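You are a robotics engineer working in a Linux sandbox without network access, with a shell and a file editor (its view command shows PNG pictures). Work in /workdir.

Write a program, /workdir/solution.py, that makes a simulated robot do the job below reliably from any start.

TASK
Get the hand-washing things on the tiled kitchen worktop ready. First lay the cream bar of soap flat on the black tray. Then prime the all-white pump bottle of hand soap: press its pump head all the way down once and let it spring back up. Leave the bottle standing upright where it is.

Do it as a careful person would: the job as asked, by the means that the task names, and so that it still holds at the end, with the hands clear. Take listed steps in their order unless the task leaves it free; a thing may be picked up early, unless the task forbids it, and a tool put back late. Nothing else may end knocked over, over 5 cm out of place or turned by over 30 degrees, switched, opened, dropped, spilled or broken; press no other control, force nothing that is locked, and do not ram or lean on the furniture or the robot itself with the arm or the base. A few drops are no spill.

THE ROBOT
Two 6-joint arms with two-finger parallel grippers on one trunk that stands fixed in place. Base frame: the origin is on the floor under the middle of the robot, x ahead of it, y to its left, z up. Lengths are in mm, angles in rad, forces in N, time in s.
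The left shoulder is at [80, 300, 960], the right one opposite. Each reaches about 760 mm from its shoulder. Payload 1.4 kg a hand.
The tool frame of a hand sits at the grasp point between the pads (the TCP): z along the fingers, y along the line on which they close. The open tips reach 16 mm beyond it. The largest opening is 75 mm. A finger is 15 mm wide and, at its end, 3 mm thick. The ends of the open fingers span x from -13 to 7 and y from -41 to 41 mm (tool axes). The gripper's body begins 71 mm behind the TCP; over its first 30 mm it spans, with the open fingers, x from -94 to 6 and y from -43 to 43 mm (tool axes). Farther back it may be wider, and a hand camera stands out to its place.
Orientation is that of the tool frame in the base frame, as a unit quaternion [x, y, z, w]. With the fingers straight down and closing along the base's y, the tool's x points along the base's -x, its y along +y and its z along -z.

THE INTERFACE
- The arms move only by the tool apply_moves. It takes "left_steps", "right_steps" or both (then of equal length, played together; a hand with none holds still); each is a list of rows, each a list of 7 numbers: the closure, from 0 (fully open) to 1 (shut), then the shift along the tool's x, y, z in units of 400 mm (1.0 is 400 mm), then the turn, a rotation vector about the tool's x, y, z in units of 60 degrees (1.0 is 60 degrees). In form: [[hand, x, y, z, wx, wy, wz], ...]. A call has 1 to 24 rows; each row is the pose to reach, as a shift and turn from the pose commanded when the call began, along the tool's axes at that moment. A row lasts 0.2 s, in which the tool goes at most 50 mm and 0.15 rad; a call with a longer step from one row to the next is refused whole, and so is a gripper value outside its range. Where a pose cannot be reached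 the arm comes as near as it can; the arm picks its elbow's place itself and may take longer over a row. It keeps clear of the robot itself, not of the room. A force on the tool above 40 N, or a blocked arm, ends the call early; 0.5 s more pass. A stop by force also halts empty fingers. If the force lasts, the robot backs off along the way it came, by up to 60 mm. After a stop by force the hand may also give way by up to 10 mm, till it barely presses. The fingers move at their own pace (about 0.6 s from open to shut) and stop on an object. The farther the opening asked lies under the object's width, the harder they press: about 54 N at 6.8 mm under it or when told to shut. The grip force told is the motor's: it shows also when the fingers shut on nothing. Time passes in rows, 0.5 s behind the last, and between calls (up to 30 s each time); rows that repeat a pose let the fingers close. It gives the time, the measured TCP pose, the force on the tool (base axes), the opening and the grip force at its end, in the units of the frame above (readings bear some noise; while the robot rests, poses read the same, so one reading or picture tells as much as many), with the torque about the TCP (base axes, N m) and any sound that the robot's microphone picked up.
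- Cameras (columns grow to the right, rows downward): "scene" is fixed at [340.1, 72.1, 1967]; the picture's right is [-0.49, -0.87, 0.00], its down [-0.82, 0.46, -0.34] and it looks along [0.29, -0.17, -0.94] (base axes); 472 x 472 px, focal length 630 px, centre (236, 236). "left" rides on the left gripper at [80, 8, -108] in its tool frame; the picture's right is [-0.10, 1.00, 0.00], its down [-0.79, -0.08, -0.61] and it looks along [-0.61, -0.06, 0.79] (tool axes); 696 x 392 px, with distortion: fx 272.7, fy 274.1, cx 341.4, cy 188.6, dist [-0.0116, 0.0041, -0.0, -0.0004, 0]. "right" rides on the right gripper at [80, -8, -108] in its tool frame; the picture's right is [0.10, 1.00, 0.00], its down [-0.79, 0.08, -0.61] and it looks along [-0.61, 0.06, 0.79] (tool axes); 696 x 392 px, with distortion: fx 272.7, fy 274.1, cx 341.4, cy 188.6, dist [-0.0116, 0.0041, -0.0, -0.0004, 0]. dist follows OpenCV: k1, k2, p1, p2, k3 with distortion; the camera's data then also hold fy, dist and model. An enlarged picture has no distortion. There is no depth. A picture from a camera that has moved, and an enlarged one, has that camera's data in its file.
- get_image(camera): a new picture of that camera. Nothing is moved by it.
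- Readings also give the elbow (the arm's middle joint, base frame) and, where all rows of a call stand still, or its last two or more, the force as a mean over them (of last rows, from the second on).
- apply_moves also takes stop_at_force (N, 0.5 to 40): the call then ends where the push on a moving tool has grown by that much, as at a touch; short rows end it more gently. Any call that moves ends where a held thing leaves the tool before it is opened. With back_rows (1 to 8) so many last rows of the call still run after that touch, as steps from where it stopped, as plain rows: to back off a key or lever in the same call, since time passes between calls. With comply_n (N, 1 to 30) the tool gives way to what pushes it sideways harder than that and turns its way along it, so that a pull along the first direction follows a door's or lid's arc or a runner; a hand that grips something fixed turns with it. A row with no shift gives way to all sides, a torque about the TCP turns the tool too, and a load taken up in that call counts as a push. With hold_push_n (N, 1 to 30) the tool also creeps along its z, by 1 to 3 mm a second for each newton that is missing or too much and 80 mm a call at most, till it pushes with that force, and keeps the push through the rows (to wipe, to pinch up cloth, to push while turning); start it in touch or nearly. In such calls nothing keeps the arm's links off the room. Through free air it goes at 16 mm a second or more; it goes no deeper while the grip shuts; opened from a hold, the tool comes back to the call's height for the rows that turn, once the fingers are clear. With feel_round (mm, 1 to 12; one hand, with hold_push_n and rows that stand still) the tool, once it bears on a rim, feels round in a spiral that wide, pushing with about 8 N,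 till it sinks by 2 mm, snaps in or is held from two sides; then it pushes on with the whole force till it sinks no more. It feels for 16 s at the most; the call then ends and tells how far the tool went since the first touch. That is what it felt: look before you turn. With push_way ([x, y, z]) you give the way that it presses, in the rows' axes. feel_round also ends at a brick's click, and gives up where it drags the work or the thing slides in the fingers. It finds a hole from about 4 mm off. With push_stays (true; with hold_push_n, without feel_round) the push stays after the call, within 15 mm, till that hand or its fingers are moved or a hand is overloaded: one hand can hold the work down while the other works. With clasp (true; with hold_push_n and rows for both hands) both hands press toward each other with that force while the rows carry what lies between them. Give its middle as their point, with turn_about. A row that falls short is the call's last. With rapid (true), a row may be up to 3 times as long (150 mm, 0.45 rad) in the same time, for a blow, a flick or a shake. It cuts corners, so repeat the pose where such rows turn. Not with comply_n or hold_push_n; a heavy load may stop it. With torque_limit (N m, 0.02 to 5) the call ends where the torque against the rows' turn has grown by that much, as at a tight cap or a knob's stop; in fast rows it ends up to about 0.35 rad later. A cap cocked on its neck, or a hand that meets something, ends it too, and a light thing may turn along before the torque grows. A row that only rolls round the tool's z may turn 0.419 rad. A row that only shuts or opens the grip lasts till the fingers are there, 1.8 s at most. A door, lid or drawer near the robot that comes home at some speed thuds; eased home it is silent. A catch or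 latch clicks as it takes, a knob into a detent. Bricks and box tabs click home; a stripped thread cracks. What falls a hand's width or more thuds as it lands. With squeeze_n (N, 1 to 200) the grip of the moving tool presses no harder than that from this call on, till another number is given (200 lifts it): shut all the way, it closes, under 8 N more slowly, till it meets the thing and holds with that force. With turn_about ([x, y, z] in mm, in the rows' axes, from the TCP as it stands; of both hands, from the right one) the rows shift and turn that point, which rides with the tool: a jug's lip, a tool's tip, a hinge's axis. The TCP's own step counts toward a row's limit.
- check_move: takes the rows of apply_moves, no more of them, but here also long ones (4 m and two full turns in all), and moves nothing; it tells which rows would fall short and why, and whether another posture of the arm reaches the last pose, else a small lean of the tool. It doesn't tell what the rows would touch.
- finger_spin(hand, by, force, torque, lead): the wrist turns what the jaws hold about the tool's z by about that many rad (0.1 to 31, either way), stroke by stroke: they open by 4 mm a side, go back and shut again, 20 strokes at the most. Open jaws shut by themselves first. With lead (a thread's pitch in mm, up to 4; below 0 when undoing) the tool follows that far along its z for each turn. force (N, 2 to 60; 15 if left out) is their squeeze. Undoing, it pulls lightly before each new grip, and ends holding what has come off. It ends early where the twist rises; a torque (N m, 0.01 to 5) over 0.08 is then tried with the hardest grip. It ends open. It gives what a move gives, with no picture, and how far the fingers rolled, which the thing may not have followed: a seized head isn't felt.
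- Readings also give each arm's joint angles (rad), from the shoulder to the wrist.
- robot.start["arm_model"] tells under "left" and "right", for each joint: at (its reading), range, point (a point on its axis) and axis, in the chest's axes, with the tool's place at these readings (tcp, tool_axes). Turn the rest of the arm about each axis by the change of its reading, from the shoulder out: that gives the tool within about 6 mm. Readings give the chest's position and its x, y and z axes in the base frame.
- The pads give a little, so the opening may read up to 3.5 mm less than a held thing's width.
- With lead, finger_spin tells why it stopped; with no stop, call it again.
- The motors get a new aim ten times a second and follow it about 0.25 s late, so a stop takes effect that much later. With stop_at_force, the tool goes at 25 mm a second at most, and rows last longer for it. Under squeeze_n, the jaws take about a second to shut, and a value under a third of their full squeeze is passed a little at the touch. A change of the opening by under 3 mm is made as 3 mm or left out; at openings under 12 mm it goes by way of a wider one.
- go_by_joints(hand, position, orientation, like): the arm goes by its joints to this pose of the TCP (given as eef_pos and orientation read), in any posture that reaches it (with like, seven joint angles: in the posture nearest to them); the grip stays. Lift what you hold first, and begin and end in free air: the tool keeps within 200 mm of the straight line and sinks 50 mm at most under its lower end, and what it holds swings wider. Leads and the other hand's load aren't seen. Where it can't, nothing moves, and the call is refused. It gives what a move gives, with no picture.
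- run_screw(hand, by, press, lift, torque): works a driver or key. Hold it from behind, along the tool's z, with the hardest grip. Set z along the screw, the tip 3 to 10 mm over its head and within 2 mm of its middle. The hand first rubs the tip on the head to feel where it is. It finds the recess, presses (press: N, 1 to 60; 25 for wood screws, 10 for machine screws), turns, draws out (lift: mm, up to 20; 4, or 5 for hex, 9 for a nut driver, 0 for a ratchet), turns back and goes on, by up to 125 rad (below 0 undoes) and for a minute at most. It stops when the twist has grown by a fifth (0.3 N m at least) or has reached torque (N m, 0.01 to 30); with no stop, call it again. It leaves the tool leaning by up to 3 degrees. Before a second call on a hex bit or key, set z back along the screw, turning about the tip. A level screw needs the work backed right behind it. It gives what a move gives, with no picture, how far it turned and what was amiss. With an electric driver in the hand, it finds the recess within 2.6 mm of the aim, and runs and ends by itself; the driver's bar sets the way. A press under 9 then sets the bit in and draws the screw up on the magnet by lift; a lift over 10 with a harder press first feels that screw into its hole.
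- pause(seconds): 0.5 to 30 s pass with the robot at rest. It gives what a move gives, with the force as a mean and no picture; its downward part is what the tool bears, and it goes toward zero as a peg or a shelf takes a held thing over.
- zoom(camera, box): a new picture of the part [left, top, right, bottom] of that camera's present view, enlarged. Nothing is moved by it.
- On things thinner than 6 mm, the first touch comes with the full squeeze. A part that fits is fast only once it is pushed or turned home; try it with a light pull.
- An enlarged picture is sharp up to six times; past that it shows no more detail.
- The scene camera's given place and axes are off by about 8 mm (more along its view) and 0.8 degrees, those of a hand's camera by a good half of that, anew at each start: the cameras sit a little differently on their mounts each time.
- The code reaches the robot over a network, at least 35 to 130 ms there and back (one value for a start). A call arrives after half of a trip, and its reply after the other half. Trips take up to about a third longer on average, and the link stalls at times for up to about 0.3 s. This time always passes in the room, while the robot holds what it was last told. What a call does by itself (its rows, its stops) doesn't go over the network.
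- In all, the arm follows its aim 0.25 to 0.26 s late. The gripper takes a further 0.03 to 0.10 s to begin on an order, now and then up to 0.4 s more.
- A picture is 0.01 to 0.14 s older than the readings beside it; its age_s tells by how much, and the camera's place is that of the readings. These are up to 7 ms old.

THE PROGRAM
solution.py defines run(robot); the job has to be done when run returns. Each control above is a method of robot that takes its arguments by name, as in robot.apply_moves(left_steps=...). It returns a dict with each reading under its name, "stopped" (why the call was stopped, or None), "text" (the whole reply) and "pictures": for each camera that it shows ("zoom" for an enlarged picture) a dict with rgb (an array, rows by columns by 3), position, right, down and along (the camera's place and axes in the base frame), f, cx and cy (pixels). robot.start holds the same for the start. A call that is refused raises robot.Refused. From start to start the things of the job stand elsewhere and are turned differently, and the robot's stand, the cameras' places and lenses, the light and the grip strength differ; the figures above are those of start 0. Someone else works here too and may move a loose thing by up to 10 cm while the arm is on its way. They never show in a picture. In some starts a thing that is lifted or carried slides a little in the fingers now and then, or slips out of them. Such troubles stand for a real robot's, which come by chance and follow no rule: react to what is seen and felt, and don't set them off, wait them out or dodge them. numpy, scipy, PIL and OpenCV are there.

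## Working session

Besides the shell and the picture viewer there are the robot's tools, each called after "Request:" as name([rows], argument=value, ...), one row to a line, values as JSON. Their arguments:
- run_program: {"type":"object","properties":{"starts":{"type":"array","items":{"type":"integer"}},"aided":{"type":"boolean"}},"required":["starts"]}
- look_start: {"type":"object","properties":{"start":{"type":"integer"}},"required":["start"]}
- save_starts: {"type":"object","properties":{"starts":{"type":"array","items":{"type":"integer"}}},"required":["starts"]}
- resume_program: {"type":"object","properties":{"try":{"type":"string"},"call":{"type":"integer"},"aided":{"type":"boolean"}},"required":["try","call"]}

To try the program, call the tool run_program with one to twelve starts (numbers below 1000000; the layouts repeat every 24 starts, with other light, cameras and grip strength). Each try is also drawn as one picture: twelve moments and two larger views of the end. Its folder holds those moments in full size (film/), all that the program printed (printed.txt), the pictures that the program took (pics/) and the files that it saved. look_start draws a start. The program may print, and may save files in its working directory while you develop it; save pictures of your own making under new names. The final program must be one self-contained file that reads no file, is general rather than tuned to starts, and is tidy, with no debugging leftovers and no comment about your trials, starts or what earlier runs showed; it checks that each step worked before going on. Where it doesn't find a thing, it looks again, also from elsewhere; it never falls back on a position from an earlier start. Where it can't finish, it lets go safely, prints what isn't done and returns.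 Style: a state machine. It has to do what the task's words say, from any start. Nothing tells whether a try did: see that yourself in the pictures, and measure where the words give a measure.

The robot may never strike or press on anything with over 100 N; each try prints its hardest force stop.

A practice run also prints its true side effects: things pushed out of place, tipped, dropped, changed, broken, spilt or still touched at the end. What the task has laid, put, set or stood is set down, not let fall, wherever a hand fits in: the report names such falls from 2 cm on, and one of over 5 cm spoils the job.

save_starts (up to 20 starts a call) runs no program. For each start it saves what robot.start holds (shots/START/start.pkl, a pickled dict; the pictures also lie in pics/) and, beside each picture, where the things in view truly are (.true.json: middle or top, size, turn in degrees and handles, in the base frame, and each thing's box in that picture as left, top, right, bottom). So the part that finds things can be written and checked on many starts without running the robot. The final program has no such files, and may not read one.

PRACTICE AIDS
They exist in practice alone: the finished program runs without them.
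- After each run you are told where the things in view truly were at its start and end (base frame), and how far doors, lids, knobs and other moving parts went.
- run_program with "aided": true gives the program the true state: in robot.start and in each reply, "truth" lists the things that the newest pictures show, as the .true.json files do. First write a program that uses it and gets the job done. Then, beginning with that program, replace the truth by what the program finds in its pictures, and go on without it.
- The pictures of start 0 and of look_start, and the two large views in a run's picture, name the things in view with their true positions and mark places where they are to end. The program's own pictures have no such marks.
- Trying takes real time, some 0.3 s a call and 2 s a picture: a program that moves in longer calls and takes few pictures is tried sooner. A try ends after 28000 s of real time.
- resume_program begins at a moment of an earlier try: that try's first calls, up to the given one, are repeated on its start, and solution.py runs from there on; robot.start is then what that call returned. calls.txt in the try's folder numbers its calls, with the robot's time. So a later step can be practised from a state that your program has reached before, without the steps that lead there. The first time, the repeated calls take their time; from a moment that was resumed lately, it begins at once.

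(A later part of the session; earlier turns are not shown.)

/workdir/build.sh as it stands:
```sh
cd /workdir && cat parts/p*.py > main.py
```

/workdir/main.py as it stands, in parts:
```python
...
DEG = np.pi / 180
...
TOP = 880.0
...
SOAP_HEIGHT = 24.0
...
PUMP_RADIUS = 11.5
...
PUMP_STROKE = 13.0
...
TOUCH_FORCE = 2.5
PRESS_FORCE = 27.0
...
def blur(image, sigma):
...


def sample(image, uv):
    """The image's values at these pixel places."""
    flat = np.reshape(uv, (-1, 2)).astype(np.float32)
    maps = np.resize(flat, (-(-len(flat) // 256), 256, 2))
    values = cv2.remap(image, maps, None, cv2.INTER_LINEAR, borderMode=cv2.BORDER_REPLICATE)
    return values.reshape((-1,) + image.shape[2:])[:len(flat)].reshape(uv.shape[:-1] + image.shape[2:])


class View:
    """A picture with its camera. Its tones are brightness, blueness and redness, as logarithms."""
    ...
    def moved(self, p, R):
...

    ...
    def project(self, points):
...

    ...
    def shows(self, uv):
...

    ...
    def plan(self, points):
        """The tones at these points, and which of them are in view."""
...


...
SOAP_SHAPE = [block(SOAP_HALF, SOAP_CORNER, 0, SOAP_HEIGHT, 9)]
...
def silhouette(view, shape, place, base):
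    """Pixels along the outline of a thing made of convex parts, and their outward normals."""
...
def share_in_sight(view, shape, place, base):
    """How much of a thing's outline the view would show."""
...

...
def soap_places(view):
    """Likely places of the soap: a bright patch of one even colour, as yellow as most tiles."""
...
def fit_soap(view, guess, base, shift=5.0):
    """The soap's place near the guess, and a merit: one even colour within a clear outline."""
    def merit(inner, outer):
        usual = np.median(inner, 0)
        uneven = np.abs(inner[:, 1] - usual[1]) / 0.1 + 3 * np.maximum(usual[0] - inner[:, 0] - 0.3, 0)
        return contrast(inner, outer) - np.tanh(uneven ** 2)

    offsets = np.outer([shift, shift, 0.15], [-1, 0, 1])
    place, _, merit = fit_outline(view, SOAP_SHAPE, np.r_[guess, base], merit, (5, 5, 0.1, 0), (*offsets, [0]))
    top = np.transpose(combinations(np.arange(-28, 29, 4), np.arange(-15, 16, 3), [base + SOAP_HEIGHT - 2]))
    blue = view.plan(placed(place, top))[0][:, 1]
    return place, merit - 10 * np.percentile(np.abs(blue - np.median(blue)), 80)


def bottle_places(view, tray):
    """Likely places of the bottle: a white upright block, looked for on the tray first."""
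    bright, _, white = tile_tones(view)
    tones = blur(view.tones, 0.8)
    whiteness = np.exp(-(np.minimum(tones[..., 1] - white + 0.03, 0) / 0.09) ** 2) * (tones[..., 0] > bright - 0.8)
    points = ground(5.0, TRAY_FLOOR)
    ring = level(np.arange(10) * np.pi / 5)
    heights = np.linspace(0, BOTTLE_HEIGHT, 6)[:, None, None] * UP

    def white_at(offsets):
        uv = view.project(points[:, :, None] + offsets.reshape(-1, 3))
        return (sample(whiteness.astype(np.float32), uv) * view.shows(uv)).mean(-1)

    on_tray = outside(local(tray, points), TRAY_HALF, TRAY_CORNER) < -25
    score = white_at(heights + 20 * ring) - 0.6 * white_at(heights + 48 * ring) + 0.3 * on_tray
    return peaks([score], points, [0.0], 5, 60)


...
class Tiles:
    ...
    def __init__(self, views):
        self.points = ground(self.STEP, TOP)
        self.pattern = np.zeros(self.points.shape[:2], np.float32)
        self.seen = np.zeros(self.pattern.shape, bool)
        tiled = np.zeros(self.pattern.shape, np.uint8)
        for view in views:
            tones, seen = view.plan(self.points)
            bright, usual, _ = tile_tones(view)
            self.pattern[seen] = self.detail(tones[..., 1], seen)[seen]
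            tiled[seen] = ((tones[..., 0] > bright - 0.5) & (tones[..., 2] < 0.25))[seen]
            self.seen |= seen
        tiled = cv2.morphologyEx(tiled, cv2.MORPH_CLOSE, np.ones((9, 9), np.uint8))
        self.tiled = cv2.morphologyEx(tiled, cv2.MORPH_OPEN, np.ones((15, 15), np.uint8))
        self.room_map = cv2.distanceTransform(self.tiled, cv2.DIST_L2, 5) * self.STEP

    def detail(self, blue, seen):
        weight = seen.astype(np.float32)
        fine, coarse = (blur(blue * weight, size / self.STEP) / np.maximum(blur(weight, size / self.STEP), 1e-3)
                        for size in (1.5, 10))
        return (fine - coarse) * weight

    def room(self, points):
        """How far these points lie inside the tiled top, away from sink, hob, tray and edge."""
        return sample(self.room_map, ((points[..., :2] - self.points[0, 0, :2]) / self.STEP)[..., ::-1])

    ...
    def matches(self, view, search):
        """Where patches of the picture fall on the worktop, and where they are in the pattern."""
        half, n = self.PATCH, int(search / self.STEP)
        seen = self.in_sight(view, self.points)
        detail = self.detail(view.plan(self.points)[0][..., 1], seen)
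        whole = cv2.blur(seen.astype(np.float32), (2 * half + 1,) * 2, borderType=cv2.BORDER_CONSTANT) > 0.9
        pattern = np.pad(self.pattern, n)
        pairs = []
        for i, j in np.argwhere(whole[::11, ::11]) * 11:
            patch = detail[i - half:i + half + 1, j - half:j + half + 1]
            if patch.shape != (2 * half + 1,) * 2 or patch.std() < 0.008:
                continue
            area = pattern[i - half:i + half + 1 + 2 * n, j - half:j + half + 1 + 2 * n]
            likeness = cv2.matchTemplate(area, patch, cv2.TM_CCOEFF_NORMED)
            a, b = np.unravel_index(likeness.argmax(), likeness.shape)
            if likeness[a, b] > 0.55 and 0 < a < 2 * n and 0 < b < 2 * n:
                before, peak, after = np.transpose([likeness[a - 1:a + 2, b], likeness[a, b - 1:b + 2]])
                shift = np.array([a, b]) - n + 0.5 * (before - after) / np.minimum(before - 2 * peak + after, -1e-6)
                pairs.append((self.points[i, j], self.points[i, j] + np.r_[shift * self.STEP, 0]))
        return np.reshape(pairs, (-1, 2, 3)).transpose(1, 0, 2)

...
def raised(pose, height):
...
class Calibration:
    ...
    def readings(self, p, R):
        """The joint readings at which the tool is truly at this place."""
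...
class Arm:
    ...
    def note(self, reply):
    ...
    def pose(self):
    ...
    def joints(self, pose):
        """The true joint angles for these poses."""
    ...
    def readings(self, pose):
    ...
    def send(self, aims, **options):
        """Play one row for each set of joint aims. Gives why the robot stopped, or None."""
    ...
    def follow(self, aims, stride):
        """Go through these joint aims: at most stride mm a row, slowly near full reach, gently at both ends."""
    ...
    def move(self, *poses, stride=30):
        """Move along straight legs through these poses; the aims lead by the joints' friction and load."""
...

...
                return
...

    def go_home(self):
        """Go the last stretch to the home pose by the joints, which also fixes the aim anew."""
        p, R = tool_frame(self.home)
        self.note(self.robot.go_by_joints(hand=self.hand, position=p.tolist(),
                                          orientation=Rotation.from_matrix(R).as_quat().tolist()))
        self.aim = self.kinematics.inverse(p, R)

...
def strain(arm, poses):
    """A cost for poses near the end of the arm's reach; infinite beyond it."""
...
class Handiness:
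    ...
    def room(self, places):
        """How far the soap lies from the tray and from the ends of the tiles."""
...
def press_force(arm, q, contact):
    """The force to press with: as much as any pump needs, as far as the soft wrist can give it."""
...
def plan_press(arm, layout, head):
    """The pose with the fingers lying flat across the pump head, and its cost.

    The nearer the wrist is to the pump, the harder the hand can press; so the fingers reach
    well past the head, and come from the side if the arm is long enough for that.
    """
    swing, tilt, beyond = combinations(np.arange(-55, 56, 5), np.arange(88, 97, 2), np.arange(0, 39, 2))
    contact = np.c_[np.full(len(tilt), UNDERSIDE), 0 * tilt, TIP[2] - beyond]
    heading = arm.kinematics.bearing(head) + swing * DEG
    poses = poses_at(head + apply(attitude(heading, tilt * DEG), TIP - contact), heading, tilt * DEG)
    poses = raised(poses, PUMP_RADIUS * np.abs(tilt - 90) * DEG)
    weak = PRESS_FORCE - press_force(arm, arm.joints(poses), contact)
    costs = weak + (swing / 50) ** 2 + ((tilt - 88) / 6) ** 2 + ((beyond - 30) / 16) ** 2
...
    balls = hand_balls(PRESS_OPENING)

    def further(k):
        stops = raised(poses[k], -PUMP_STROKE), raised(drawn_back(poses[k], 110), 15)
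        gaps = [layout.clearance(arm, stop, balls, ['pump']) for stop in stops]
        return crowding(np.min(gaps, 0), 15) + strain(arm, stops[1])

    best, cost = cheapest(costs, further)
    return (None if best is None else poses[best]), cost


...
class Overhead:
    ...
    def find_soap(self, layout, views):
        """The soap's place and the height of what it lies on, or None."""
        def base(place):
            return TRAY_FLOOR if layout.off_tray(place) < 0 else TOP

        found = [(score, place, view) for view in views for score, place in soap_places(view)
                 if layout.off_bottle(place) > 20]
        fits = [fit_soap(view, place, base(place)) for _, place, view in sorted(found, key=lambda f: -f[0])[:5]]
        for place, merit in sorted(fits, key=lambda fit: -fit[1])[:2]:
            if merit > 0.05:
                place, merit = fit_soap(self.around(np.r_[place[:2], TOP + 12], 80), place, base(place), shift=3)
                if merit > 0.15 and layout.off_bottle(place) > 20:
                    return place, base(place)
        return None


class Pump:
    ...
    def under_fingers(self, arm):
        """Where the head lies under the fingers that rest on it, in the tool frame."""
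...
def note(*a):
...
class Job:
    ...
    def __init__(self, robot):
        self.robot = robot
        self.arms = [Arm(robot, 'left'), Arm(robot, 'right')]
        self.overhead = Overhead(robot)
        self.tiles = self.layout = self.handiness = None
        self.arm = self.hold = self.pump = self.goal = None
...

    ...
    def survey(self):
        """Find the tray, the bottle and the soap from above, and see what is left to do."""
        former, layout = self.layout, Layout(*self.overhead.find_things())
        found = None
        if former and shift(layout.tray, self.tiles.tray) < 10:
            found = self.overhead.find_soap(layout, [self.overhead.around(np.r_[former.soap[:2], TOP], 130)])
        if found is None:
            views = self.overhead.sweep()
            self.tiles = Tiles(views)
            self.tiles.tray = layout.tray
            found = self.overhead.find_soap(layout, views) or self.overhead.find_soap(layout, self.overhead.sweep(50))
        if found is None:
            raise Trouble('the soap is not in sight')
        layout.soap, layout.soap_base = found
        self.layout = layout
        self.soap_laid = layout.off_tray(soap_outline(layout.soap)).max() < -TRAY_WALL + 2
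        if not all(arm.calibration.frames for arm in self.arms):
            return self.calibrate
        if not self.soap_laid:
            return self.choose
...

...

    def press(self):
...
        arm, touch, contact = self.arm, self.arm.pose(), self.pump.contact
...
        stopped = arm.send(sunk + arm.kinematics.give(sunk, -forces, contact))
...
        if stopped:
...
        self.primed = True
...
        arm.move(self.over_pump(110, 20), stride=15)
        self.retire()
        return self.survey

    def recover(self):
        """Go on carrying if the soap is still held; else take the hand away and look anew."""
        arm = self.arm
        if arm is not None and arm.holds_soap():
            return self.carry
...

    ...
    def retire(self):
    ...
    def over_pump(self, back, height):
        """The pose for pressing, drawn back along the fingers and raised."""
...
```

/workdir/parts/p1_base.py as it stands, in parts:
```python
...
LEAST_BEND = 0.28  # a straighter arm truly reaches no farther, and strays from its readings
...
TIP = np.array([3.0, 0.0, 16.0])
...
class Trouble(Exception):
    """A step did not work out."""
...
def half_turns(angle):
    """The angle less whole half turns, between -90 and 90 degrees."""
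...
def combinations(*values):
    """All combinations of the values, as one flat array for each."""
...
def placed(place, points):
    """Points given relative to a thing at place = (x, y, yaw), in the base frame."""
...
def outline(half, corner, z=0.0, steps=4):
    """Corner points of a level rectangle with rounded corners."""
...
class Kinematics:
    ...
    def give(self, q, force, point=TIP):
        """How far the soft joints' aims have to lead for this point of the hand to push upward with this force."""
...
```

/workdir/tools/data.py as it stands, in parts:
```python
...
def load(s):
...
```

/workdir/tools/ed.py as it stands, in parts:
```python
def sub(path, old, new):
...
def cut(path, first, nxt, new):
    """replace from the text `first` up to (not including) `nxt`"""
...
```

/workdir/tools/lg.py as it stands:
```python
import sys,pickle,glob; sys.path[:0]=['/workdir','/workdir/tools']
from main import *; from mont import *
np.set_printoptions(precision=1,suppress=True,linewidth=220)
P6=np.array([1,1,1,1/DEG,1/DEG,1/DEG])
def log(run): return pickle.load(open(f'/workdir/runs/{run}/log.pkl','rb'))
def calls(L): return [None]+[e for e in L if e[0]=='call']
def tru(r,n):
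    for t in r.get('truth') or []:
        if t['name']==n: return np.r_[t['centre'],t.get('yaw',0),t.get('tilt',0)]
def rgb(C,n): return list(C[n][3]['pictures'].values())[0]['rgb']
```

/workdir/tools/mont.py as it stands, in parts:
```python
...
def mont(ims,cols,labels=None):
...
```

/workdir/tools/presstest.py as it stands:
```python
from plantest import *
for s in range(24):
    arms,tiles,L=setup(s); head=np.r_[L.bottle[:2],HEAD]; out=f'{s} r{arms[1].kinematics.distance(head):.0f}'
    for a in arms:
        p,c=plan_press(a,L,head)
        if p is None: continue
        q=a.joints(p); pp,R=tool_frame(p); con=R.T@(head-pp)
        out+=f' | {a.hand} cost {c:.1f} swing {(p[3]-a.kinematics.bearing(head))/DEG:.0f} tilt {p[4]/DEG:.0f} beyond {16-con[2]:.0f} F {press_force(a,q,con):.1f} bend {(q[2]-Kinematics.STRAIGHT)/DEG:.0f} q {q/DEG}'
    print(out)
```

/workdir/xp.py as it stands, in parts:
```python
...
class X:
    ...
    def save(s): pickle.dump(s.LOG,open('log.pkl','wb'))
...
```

```bash
cd /workdir/tools; python3 - <<'E'
from ed import *
sub(1,"WRIST_GIVE = 0.44  # a joint that stays farther from its aim counts as blocked","WRIST_GIVE = 0.45  # a joint that stays farther from its aim counts as blocked")
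sub(5,"((beyond - 30) / 16) ** 2 + strain(arm, raised(poses, 8))","((beyond - 30) / 16) ** 2\n    costs += strain(arm, raised(poses, 8)) / 2")
cut(6,"    def press(self):","    def recover(self):",'''    def press(self):
        """Press the pump home and let it rise again, in one smooth stroke that is never repeated."""
        arm, touch, contact = self.arm, self.arm.pose(), self.pump.contact
        forces = np.interp(range(1, 25), [0, 9, 13, 24], [0, 1, 1, 0])
        forces = TOUCH_FORCE + forces * (press_force(arm, arm.q, contact) - TOUCH_FORCE)
        sunk = arm.readings(raised(touch, -np.minimum(forces - TOUCH_FORCE, PUMP_STROKE - 1)))
        stopped = arm.send(sunk + arm.kinematics.give(sunk, -forces, contact))
        self.pressed = True
        note('pressed', arm.pose() - touch, forces.max(), stopped)
        if stopped:
            arm.note(self.robot.pause(seconds=1))
        drift = self.pump.under_fingers(arm) - contact
        note('drift', np.round(drift, 1).tolist())
        if abs(arm.pose()[2] - touch[2]) > PUMP_STROKE / 2 or abs(drift[1]) > PUMP_RADIUS:
            raise Trouble('the pump head has not brought the fingers back up')
        self.primed = True
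        arm.rise(raised(touch, 20))
        arm.move(self.over_pump(110, 20), stride=15)
        self.retire()
        return self.survey

''')
sub(6,"TEST_FORCE, TEST_SINK = 99, 1\n\n\n","")
sub(6,"self.soap_laid = self.primed = False","self.soap_laid = self.pressed = self.primed = False")
sub(6,"return None if self.primed else self.aim","return None if self.pressed else self.aim")
sub(4,"    def go_home(self):",'''    def rise(self, pose):
        """Lift the hand to this pose above it, and make sure that it has come off what it lay on."""
        self.move(pose, stride=8)
        for _ in range(6):
            if self.pose()[2] > pose[2] - 8:
                return
            self.follow([self.aim + self.readings(pose) - self.q], 8)
        raise Trouble(f'the {self.hand} hand does not rise')

    def go_home(self):''')
E
cd ..; sh build.sh; cd tools; python3 presstest.py | grep -E "^(0|14|15|16|17|20|22|23|1) " | sed 's/| left[^|]*//' | cut -c1-130; cat ../runs/022_start5/trace.txt | head; ls ../runs/022_start5/pics | grep png | tr '\n' ' '; cat vtest.py; cat data.py
```

```text
0 r688 | right cost 3.2 swing 40 tilt 92 beyond 30 F 26.0 bend 25 q [  2.  62.  39. -14. -50.   2.]
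1 r666 | right cost 1.2 swing -40 tilt 90 beyond 38 F 26.8 bend 35 q [ 21.  55.  49. -14.  49.  -0.]
14 r714 | right cost 6.9 swing -25 tilt 90 beyond 26 F 21.7 bend 24 q [22. 61. 38. -9. 32. -0.]
15 r689 | right cost 3.4 swing -40 tilt 92 beyond 30 F 26.0 bend 23 q [ 25.  63.  37. -13.  50.  -2.]
16 r691 | right cost 3.6 swing 40 tilt 92 beyond 26 F 25.7 bend 24 q [ -1.  62.  38. -13. -50.   2.]
17 r713 | right cost 6.7 swing 25 tilt 90 beyond 28 F 21.9 bend 24 q [  4.  61.  38.  -9. -31.   0.]
20 r753 | right cost 11.9 swing 0 tilt 94 beyond 14 F 18.4 bend 23 q [ 22.  63.  37. -15.   0.   0.]
22 r755 | right cost 12.3 swing 0 tilt 94 beyond 12 F 18.2 bend 24 q [  9.  63.  37. -15.  -0.   0.]
23 r680 | right cost 2.3 swing -40 tilt 90 beyond 32 F 26.3 bend 28 q [ 23.  59.  42. -11.  50.  -0.]
> prepare 0  
> survey 7  
  TROUBLE the soap is not in sight
Traceback (most recent call last):
  File "/workdir/dev.py", line 69, in run
    try: (fn or main.run)(spy)
         ~~~~~~~~~~~~~~~~^^^^^
  File "solution.py", line 7, in exp
    J=Job(robot); J.prepare(); J.survey(); J.calibrate(); J.aim(); J.press()
                               ~~~~~~~~^^
000_left.png 000_right.png 000_scene.png 003_left.png 005_right.png 006_scene.png 007_zoom.png 008_scene.png 009_zoom.png 010_zoom.png 011_zoom.png 012_zoom.png 013_zoom.png 014_zoom.png 015_zoom.png 016_zoom.png 017_zoom.png 018_zoom.png 019_zoom.png 020_zoom.png 021_zoom.png 022_zoom.png 023_zoom.png 024_zoom.png 025_zoom.png import sys,time; sys.path[:0]=['/workdir','/workdir/tools']
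from main import *; from data import *; from mont import *
np.set_printoptions(precision=1,suppress=True,linewidth=200)
def draw(pic,view,shape,place,base,col=(255,0,0)):
    im=pic if isinstance(pic,np.ndarray) else pic['rgb'].copy()
    for u in silhouette(view,shape,place,base)[0]: cv2.circle(im,tuple(int(round(x)) for x in u),1,col,-1)
    return im
if __name__=='__main__':
  A=[];B=[]
  for s in range(24):
    d=load(s); v=View(d['scene']); T=d['T']; t0=time.time()
    tr,mt=fit_tray(v,tray_places(v)[0]); t1=time.time()
    sp=soap_places(v); vs=View(d['soap']); so,ms,fl=fit_soap(vs,sp[0],TOP); t2=time.time()
    bp=bottle_places(v); vb=View(d['bottle']); bo,mb=fit_bottle(vb,bp[0],TRAY_FLOOR); t3=time.time()
    tt=T['lacquer tray']; ts=T['bar of soap']; hb=np.array(T['hand soap pump']['handles'][0][:2]); sp_=np.array(T['hand soap pump']['centre'][:2])-hb
    e=tr[:2]-tt['centre'][:2]
    print(s,'tray',e,'%.1f %.2f'%(half_turns(tr[2]-tt['yaw']*DEG)/DEG,mt),'| soap',so[:2]-ts['centre'][:2]-e,so[:2]-sp[0][:2],'%.1f %.2f %.3f'%(half_turns(so[2]-ts['yaw']*DEG)/DEG,ms,fl),'| bottle',bo[:2]-hb-e,bo[:2]-bp[0][:2],'%.0f %.2f'%(((bo[2]-tt["yaw"]*DEG)/DEG+45)%90-45,mb),np.array([t1-t0,t2-t1,t3-t2]))
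    rs=lambda i: cv2.resize(i,(300,300),interpolation=cv2.INTER_AREA)
    A.append(rs(draw(d['soap'],vs,SOAP_SHAPE,so,TOP))); B.append(draw(d['bottle'],vb,BOTTLE_SHAPE,bo,TRAY_FLOOR)[60:440,60:440])
  save('view/a.png',mont(A,6)); save('view/b.png',mont(B[:12],4))
import pickle,glob,numpy as np
def load(s):
    d=glob.glob(f'/workdir/runs/01[34]_start{s}')[0]
    L=pickle.load(open(d+'/log.pkl','rb'))
    Z=[r['pictures']['zoom'] for t,r in L if t=='zoom']; I=[r['pictures'] for t,r in L if t=='img']
    T={t['name']:t for t in L[0][1]['truth']} if isinstance(L[0][1]['truth'],list) else None
    return dict(start=L[0][1],scene=I[0]['scene'],left=I[1]['left'],right=I[2]['right'],maps=Z[:6],soap=Z[6],bottle=Z[7],T=T,L=L)
```

```bash
cd /workdir/tools; python3 - <<'E'
from ed import *
sub(5,"    weak = PRESS_FORCE - press_force(arm, arm.joints(poses), contact)\n","    weak = (PRESS_FORCE - press_force(arm, arm.joints(poses), contact)) ** 2 / 7\n")
sub(5,"costs += strain(arm, raised(poses, 8)) / 2","costs += strain(arm, raised(poses, 8))")
E
cd ..; sh build.sh; cd tools; python3 presstest.py | grep -E "^(0|14|15|16|17|20|22|23|1|2) " | sed 's/| left[^|]*//' | cut -c1-80
cat > a_.py <<'E'
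from lg import *
L=log('022_start5'); C=calls(L)
Z=[(n,list(C[n][3]['pictures'].values())[0]) for n in range(7,len(C))]
ims=[]
for n,p in Z:
    v=View(p)
    if v.tones.shape[0]==472: continue
    t=np.array([551,111,892.]); uv=v.project(t)
    if v.shows(uv):
        sp=soap_places(v); print(n,p['rgb'].shape,uv,[(round(float(s),3),pl*[1,1,1/DEG]) for s,pl in sp])
        print('    ',[ (lambda r:(r[0]*[1,1,1/DEG],round(r[1],2)))(fit_soap(v,pl,TOP)) for s,pl in sp])
        ims.append(cv2.resize(p['rgb'],(500,500)))
save('../view/a.png',mont(ims[:3],3))
print([t for t in L[0][1]['truth'] if t['name']=='bar of soap'])
E
python3 a_.py
```

```text
0 r688 | right cost 2.2 swing -35 tilt 92 beyond 26 F 24.1 bend 35 q [ 21.  56. 
1 r666 | right cost 0.7 swing 40 tilt 88 beyond 30 F 26.4 bend 36 q [  2.  54.  
2 r587 | right cost 0.6 swing -40 tilt 88 beyond 30 F 26.9 bend 72 q [ 11.  33. 
14 r714 | right cost 6.5 swing -25 tilt 92 beyond 24 F 21.5 bend 29 q [ 22.  59.
15 r689 | right cost 2.4 swing -35 tilt 92 beyond 26 F 24.1 bend 34 q [ 24.  57.
16 r691 | right cost 2.6 swing 35 tilt 92 beyond 24 F 23.9 bend 34 q [ -0.  57. 
17 r713 | right cost 6.2 swing 25 tilt 92 beyond 26 F 21.6 bend 29 q [  4.  60. 
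20 r753 | right cost 15.2 swing 0 tilt 94 beyond 14 F 18.4 bend 23 q [ 22.  63. 
22 r755 | right cost 15.8 swing 0 tilt 94 beyond 12 F 18.2 bend 24 q [  9.  63. 
23 r680 | right cost 1.4 swing -35 tilt 90 beyond 32 F 24.7 bend 35 q [ 23.  55.Traceback (most recent call last):
  File "/workdir/tools/a_.py", line 13, in <module>
    save('../view/a.png',mont(ims[:3],3))
                         ~~~~^^^^^^^^^^^
  File "/workdir/tools/mont.py", line 3, in mont
    h=max(i.shape[0] for i in ims); w=max(i.shape[1] for i in ims)
ValueError: max() iterable argument is empty
```

View /workdir/view/a.png

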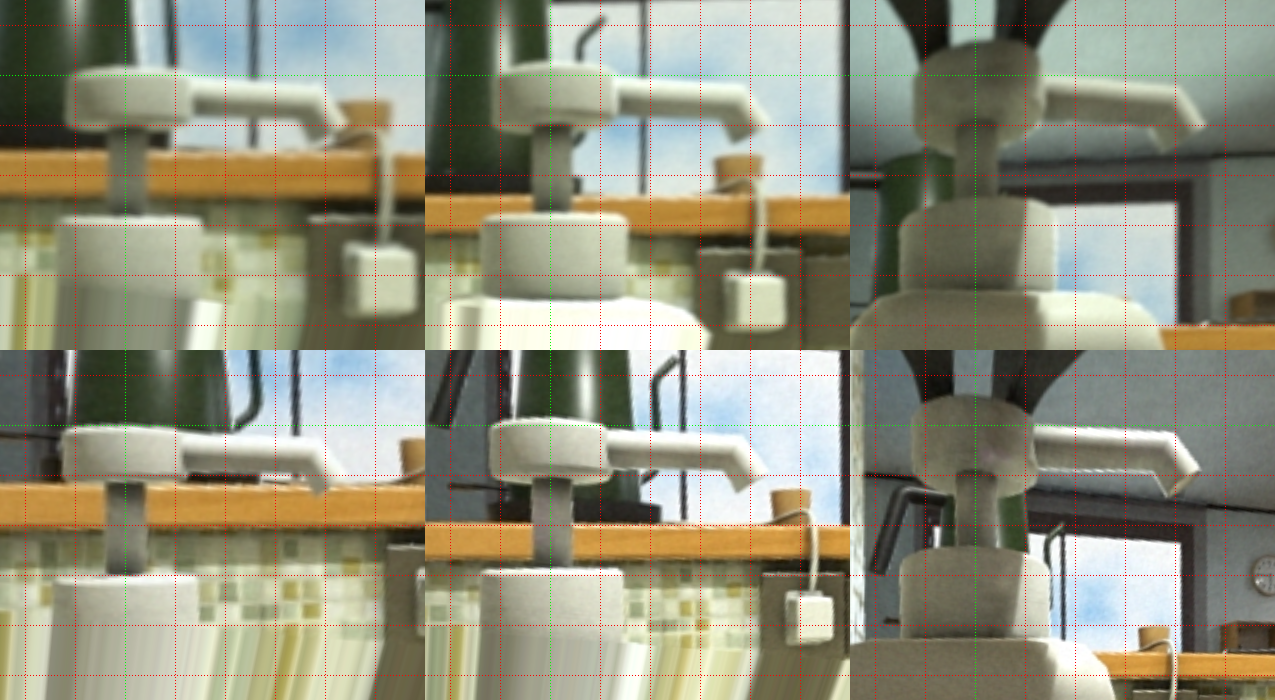

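```bash
cd /workdir/tools; sed -i "s/    if v.tones.shape\[0\]==472: continue/    if C[n][1]!='zoom': continue/" a_.py; python3 a_.py
```

```text
11 (472, 472, 3) [ 13.9 307.5] [(-0.055, array([576.,  88., 120.])), (-0.057, array([ 716., -116.,  150.]))]
     [(array([558.4, 107.8, 127.6]), np.float64(-0.02)), (array([ 713.1, -119.9,  153.3]), np.float64(0.08))]
12 (472, 472, 3) [372.7 341.8] [(-0.038, array([552., 110., 150.])), (-0.058, array([702., 144.,   0.]))]
     [(array([551.2, 110.4, 143.1]), np.float64(0.15)), (array([698.6, 139.2,  -1. ]), np.float64(-0.4))]
16 (472, 472, 3) [234.6 238.9] [(-0.04, array([552., 110., 150.])), (-0.063, array([598.,  84.,   0.]))]
     [(array([550.4, 109.3, 146.7]), np.float64(0.29)), (array([592.6,  79.3,  -0.7]), np.float64(-0.61))]
19 (472, 472, 3) [ 78.6 385. ] [(-0.04, array([552., 110., 150.])), (-0.058, array([702., 144.,   0.]))]
     [(array([551.2, 110.3, 142.4]), np.float64(0.17)), (array([698.6, 139.3,  -0.9]), np.float64(-0.4))]
20 (472, 472, 3) [439.3 421.7] [(-0.054, array([554., 116.,   0.])), (-0.058, array([702., 144.,   0.]))]
     [(array([549.5, 111.2,  10.9]), np.float64(-0.27)), (array([698.6, 139.3,  -0.9]), np.float64(-0.39))]
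24 (472, 472, 3) [234.9 238.3] [(-0.04, array([552., 110., 150.])), (-0.063, array([598.,  84.,   0.]))]
     [(array([550.4, 109.3, 146.6]), np.float64(0.28)), (array([592.7,  79.3,  -0.7]), np.float64(-0.61))]
[{'name': 'bar of soap', 'centre': [551.0, 111.0, 893.0], 'size': [75.0, 48.0, 24.0], 'yaw': 147.0, 'tilt': 1, 'foot_top_z': [880.0, 905.0]}]
```

View /workdir/view/a.png

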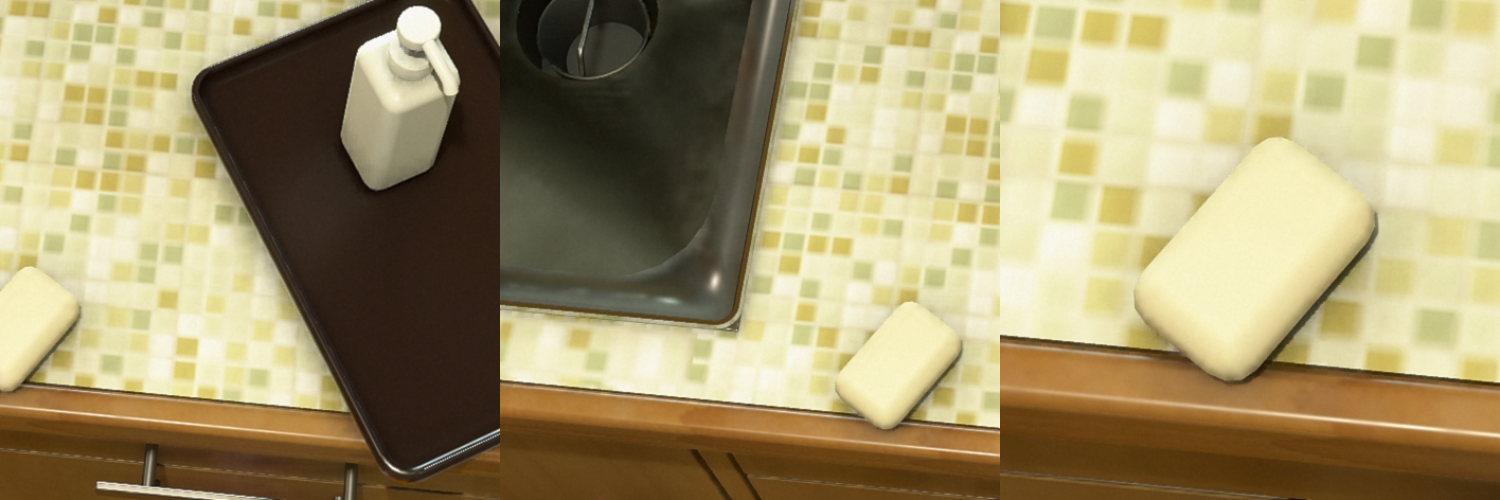

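```bash
cd /workdir/tools; cat > soaptest.py <<'E'
from lg import *; from data import *
from multiprocessing import Pool
def feats(view,place,base):
    x,y=np.meshgrid(np.arange(-29,29.1,1.0),np.arange(-16,16.1,1.0),indexing='ij')
    top=np.dstack([x,y,0*x+base+SOAP_HEIGHT-2]); t=view.plan(placed(place,top))[0]
    blue=t[...,1]; old=10*np.percentile(np.abs(blue-np.median(blue)),80)
    tex=np.abs(blur(t,1.2)-blur(t,4)).mean((0,1))
    return old,*tex
def one(s):
    d=load(s); T=d['T']; ts=np.array(T['bar of soap']['centre'][:2]); tb=np.array(T['hand soap bottle']['centre'][:2]); out=[]
    for kind,m in [(0,m) for m in d['maps']]+[(1,d['soap'])]:
        v=View(m)
        for sc,pl in soap_places(v):
            p,me=fit_soap(v,pl,TOP,*([3] if kind else [])); f=feats(v,p,TOP)
            out.append([s,kind,np.linalg.norm(p[:2]-ts),np.linalg.norm(p[:2]-tb),sc,me+f[0],*f,share_in_sight(v,SOAP_SHAPE,p,TOP),abs(half_turns(p[2]-T['bar of soap']['yaw']*DEG))/DEG])
    return out
if __name__=='__main__':
    A=np.concatenate(Pool(8).map(one,range(24))); np.save('soap.npy',A)
E
nproc; time python3 soaptest.py; python3 - <<'E'
import numpy as np
np.set_printoptions(precision=3,suppress=True,linewidth=200)
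A=np.load('/workdir/tools/soap.npy')
print('cols: score outline old texL texB texR share dyaw')
for k in 0,1:
    t=A[(A[:,1]==k)&(A[:,2]<18)&(A[:,10]>.9)]; f=A[(A[:,1]==k)&(A[:,2]>35)&(A[:,3]>70)]
    print(k,len(t),len(f))
    print(np.percentile(t[:,4:],[0,10,50,90,100],axis=0)); print(np.percentile(f[:,4:],[0,2,10,50,98,100],axis=0))
E
```

```text
2multiprocessing.pool.RemoteTraceback: 
"""
Traceback (most recent call last):
  File "/workdir/tools/soaptest.py", line 10, in one
    d=load(s); T=d['T']; ts=np.array(T['bar of soap']['centre'][:2]); tb=np.array(T['hand soap bottle']['centre'][:2]); out=[]
                                                                                  ~^^^^^^^^^^^^^^^^^^^^
KeyError: 'hand soap bottle'
"""

The above exception was the direct cause of the following exception:

Traceback (most recent call last):
  File "/workdir/tools/soaptest.py", line 18, in <module>
    A=np.concatenate(Pool(8).map(one,range(24))); np.save('soap.npy',A)
                     ~~~~~~~~~~~^^^^^^^^^^^^^^^
KeyError: 'hand soap bottle'

real	0m23.967s
user	0m45.704s
sys	0m1.216s
Traceback (most recent call last):
  File "<stdin>", line 3, in <module>
FileNotFoundError: [Errno 2] No such file or directory: '/workdir/tools/soap.npy'
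```

```bash
cd /workdir/tools; sed -i "s/tb=np.array(T\['hand soap bottle'\]\['centre'\]\[:2\])/tb=pickle.load(open('layouts.pkl','rb'))[s]['bottle'][:2]/; s/Pool(8)/Pool(2)/" soaptest.py; python3 soaptest.py 2>&1 | tail -3; cat > a_.py <<'E'
import numpy as np
np.set_printoptions(precision=3,suppress=True,linewidth=200)
A=np.load('/workdir/tools/soap.npy')
print('cols: score outline old texL texB texR share dyaw')
for k in 0,1:
    t=A[(A[:,1]==k)&(A[:,2]<18)&(A[:,10]>.9)]; f=A[(A[:,1]==k)&(A[:,2]>35)&(A[:,3]>70)]
    print(k,len(t),len(f))
    print(np.percentile(t[:,4:],[0,10,50,90,100],axis=0)); print(np.percentile(f[:,4:],[0,2,10,50,98,100],axis=0))
E
python3 a_.py
```

```text
cols: score outline old texL texB texR share dyaw
0 27 208
[[-0.04   0.351  0.072  0.001  0.001  0.001  0.917  0.002]
 [-0.025  0.436  0.076  0.003  0.002  0.001  1.     0.008]
 [-0.018  0.604  0.114  0.003  0.002  0.001  1.     0.811]
 [-0.015  0.682  0.149  0.005  0.003  0.001  1.     1.567]
 [-0.01   0.72   0.177  0.007  0.003  0.001  1.     4.819]]
[[-0.09  -0.082  0.178  0.004  0.005  0.001  0.208  0.279]
 [-0.076  0.028  0.23   0.006  0.006  0.002  0.521  2.511]
 [-0.061  0.107  0.342  0.008  0.008  0.002  0.74  12.485]
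 [-0.052  0.269  0.611  0.012  0.017  0.003  1.    45.114]
 [-0.024  0.504  1.052  0.024  0.025  0.005  1.    87.809]
 [-0.023  0.545  1.499  0.029  0.029  0.005  1.    89.   ]]
1 17 23
[[-0.04   0.324  0.067  0.001  0.001  0.001  1.     0.007]
 [-0.026  0.489  0.07   0.002  0.001  0.001  1.     0.072]
 [-0.018  0.601  0.089  0.003  0.002  0.001  1.     0.47 ]
 [-0.013  0.679  0.124  0.004  0.003  0.001  1.     1.372]
 [-0.01   0.764  0.159  0.005  0.003  0.002  1.     2.142]]
[[-0.092  0.022  0.45   0.008  0.009  0.002  0.396  7.778]
 [-0.085  0.057  0.456  0.009  0.009  0.002  0.423  8.657]
 [-0.074  0.114  0.475  0.009  0.014  0.003  0.49  11.701]
 [-0.067  0.215  0.779  0.015  0.019  0.004  0.792 30.093]
 [-0.053  0.456  1.111  0.023  0.031  0.005  1.    85.726]
 [-0.051  0.483  1.173  0.024  0.031  0.005  1.    86.632]]
```

```bash
cd /workdir/tools; cat > a_.py <<'E'
import numpy as np
np.set_printoptions(precision=2,suppress=True,linewidth=200)
A=np.load('/workdir/tools/soap.npy')
for w in 40,60,80:
  for k in 0,1:
    m=A[:,5]-w*A[:,8]; t=(A[:,1]==k)&(A[:,2]<30)&(A[:,10]>.9); f=(A[:,1]==k)&(A[:,2]>35)&(A[:,3]>70)
    print(w,k,t.sum(),np.sort(m[t])[:5],np.sort(m[f])[-5:])
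m=A[:,5]-60*A[:,8]; f=(A[:,2]>35)&(A[:,3]>70); np.set_printoptions(precision=3); print(A[f][np.argsort(m[f])[-4:]]); t=(A[:,2]<30)&(A[:,10]>.9); print(A[t][np.argsort(m[t])[:4]])
E
python3 a_.py
```

```text
40 0 39 [0.23 0.29 0.32 0.35 0.37] [0.07 0.08 0.09 0.1  0.1 ]
40 1 24 [0.21 0.33 0.44 0.45 0.46] [-0.36 -0.28 -0.21 -0.18  0.1 ]
60 0 39 [0.17 0.23 0.24 0.31 0.33] [-0.1  -0.09 -0.04 -0.03 -0.03]
60 1 24 [0.15 0.27 0.38 0.41 0.41] [-0.69 -0.63 -0.47 -0.4  -0.1 ]
80 0 39 [0.11 0.16 0.17 0.26 0.29] [-0.22 -0.21 -0.19 -0.15 -0.12]
80 1 24 [0.09 0.2  0.32 0.35 0.37] [-0.98 -0.97 -0.77 -0.58 -0.29]
[[ 23.      0.     88.111 222.733  -0.042   0.441   0.424   0.007   0.009   0.002   0.448  89.   ]
 [  6.      0.    374.267 366.693  -0.052   0.387   0.32    0.008   0.007   0.003   0.812  27.31 ]
 [  4.      0.    409.318 122.818  -0.048   0.259   0.181   0.006   0.005   0.002   0.594  58.537]
 [ 12.      0.    556.316 255.008  -0.024   0.353   0.302   0.009   0.006   0.002   1.      9.437]]
[[ 21.      1.     10.777 358.199  -0.023   0.324   0.106   0.002   0.003   0.001   1.      0.352]
 [  5.      0.      0.864 262.132  -0.04    0.351   0.177   0.001   0.003   0.001   1.      4.433]
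 [ 21.      0.     12.311 356.74   -0.023   0.405   0.118   0.002   0.003   0.001   1.      0.002]
 [ 16.      0.     24.285 299.504  -0.031   0.475   0.154   0.002   0.004   0.001   1.      2.891]]
```

```bash
cd /workdir/tools; python3 - <<'E'
from ed import *
sub(2,"def sample(image, uv):",'''def detail(image, seen, fine, coarse):
    """What a plan shows between two sizes of grain, where it is seen."""
    weight = seen.astype(np.float32)
    a, b = (blur(image * weight, size) / np.maximum(blur(weight, size), 1e-3) for size in (fine, coarse))
    return (a - b) * weight


def sample(image, uv):''')
cut(2,"    top = np.transpose(combinations(np.arange(-28, 29, 4)","\n\ndef bottle_places",'''    top = np.dstack(np.broadcast_arrays(np.arange(-29.0, 30)[:, None], np.arange(-16, 17), base + SOAP_HEIGHT - 2))
    tones, seen = view.plan(placed(place, top))
    return place, merit - 50 * np.abs(detail(tones[..., 1], seen, 1.2, 4)).sum() / max(seen.sum(), 1)
''')
sub(2,'a merit: one even colour within a clear outline."""','a merit: a clear outline round one even colour."""')
cut(3,"    def detail(self, blue, seen):","    def room(self",'''    def grain(self, tones, seen):
        return detail(tones[..., 1], seen, 1.5 / self.STEP, 10 / self.STEP)

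''')
sub(3,"self.detail(tones[..., 1], seen)[seen]","self.grain(tones, seen)[seen]")
sub(3,"detail = self.detail(view.plan(self.points)[0][..., 1], seen)","grain = self.grain(view.plan(self.points)[0], seen)")
sub(3,"patch = detail[i - half","patch = grain[i - half")
sub(6,"if merit > 0.05:","if merit > -0.1:")
sub(6,"if merit > 0.15 and layout","if merit > 0.05 and layout")
E
cd ..; sh build.sh; grep -h " soap \[" runs/01[5-9]*/trace.txt runs/02*/trace.txt | grep -v tray | head -30
cd tools; cat > a_.py <<'E'
from lg import *
ims=[]
for run in sorted(glob.glob('/workdir/runs/01[6-9]_*'))+sorted(glob.glob('/workdir/runs/02[01]_*')):
    try: L=pickle.load(open(run+'/log.pkl','rb'))
    except Exception as e: print(run,e); continue
    C=calls(L); st=None
    for e in L:
        if e[0]=='state': st=e
        if e[0]=='look' and st and st[1] in('pick','push'):
            _,h,q,ok,p,R,n,pose=e; lay=st[3]
            v=View(C[n][3]['pictures'][h]).moved(p,R); pl,m=fit_soap(v,lay.soap,lay.soap_base,shift=5)
            print(run[-12:],st[1],h,ok,(pl-lay.soap)*[1,1,1/DEG],round(m,2),round(share_in_sight(v,SOAP_SHAPE,lay.soap,lay.soap_base),2))
            im=C[n][3]['pictures'][h]['rgb'].copy()
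            for u in silhouette(v,SOAP_SHAPE,lay.soap,lay.soap_base)[0]: cv2.circle(im,tuple(int(round(x)) for x in u),1,(255,0,0),-1)
            ims.append(im[:,130:570])
save('../view/a.png',mont(ims[:9],3))
E
python3 a_.py
```

```text
    42 soap [ 6.4 -6.6  1.1] 0.73 1.0
    78 soap [-4.  -0.8  3.2] 0.7 1.0
    47 soap [-2.   5.3  1. ] 0.65 1.0
    65 soap [-0.7  2.6 -0.2] 0.85 0.8
    84 soap [-5.1 -1.7 -1.7] 0.86 1.0
    112 soap [-8.5  2.8 10.5] 0.63 1.0
    125 soap [-8.6  2.8 10.6] 0.63 1.0
    137 soap [-4.3 -1.2  2.4] 0.69 1.0
    48 soap [-3.6  2.5 -0.1] 0.68 1.0
    78 soap [-4.2 -0.6  0.4] 0.6 1.0
    90 soap [-3.9 -1.3 -0.1] 0.57 1.0
    102 soap [-4.4 -1.2  0.6] 0.57 1.0
    114 soap [-3.7 -1.   0.2] 0.57 1.0
    126 soap [-4.3 -0.9  0.2] 0.58 1.0
    138 soap [-3.8 -0.5  1. ] 0.58 1.0
    150 soap [-4.  -0.9  0.9] 0.57 1.0
    162 soap [-3.9 -1.1  0.4] 0.58 1.0
    174 soap [-4.5 -1.   0.6] 0.59 1.0
    186 soap [-4.4 -0.7  1.4] 0.61 1.0
s/018_start0 pick left True [  3.5 -12.2  -6.5] -0.03 1.0
s/018_start0 pick right True [10.7  6.2  4.1] -0.46 1.0
s/018_start2 pick right True [-2.   5.7  0.7] -0.62 1.0
s/018_start2 push left True [-0.7  2.8  2.4] -0.04 0.8
s/018_start2 pick left True [11.6  7.8  2.8] -0.31 1.0
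s/018_start2 pick right True [-37.5 -19.6  -4.5] -0.13 1.0
s/018_start2 pick right True [-37.5 -19.3  13.1] -0.36 1.0
s/018_start2 pick right True [-36.7 -18.4  12.2] -0.31 1.0
s/018_start3 pick left True [-10.    4.7  -0.5] 0.2 1.0
s/018_start3 pick right True [-6.9  2.  10.1] -0.51 1.0
s/018_start3 pick right True [-5.8 -2.7 -0.7] -0.48 1.0
s/018_start3 pick right True [-35.8  -9.9  -1.8] -1.12 1.0
s/018_start3 pick right True [6.9 7.8 5. ] -0.64 1.0
s/018_start3 pick right True [-5.2 -2.5 -1. ] -0.53 1.0
s/018_start3 pick right True [-20.4 -11.2  12. ] -0.9 1.0
s/018_start3 pick right True [-7.   0.3 17.1] -0.63 1.0
s/018_start3 pick right True [-19.6 -10.6  11.9] -0.78 1.0
s/018_start3 pick right True [-19.7 -11.3  16.2] -0.91 1.0
s/018_start3 pick right True [-23.2  -8.5  25.6] -0.78 1.0
```

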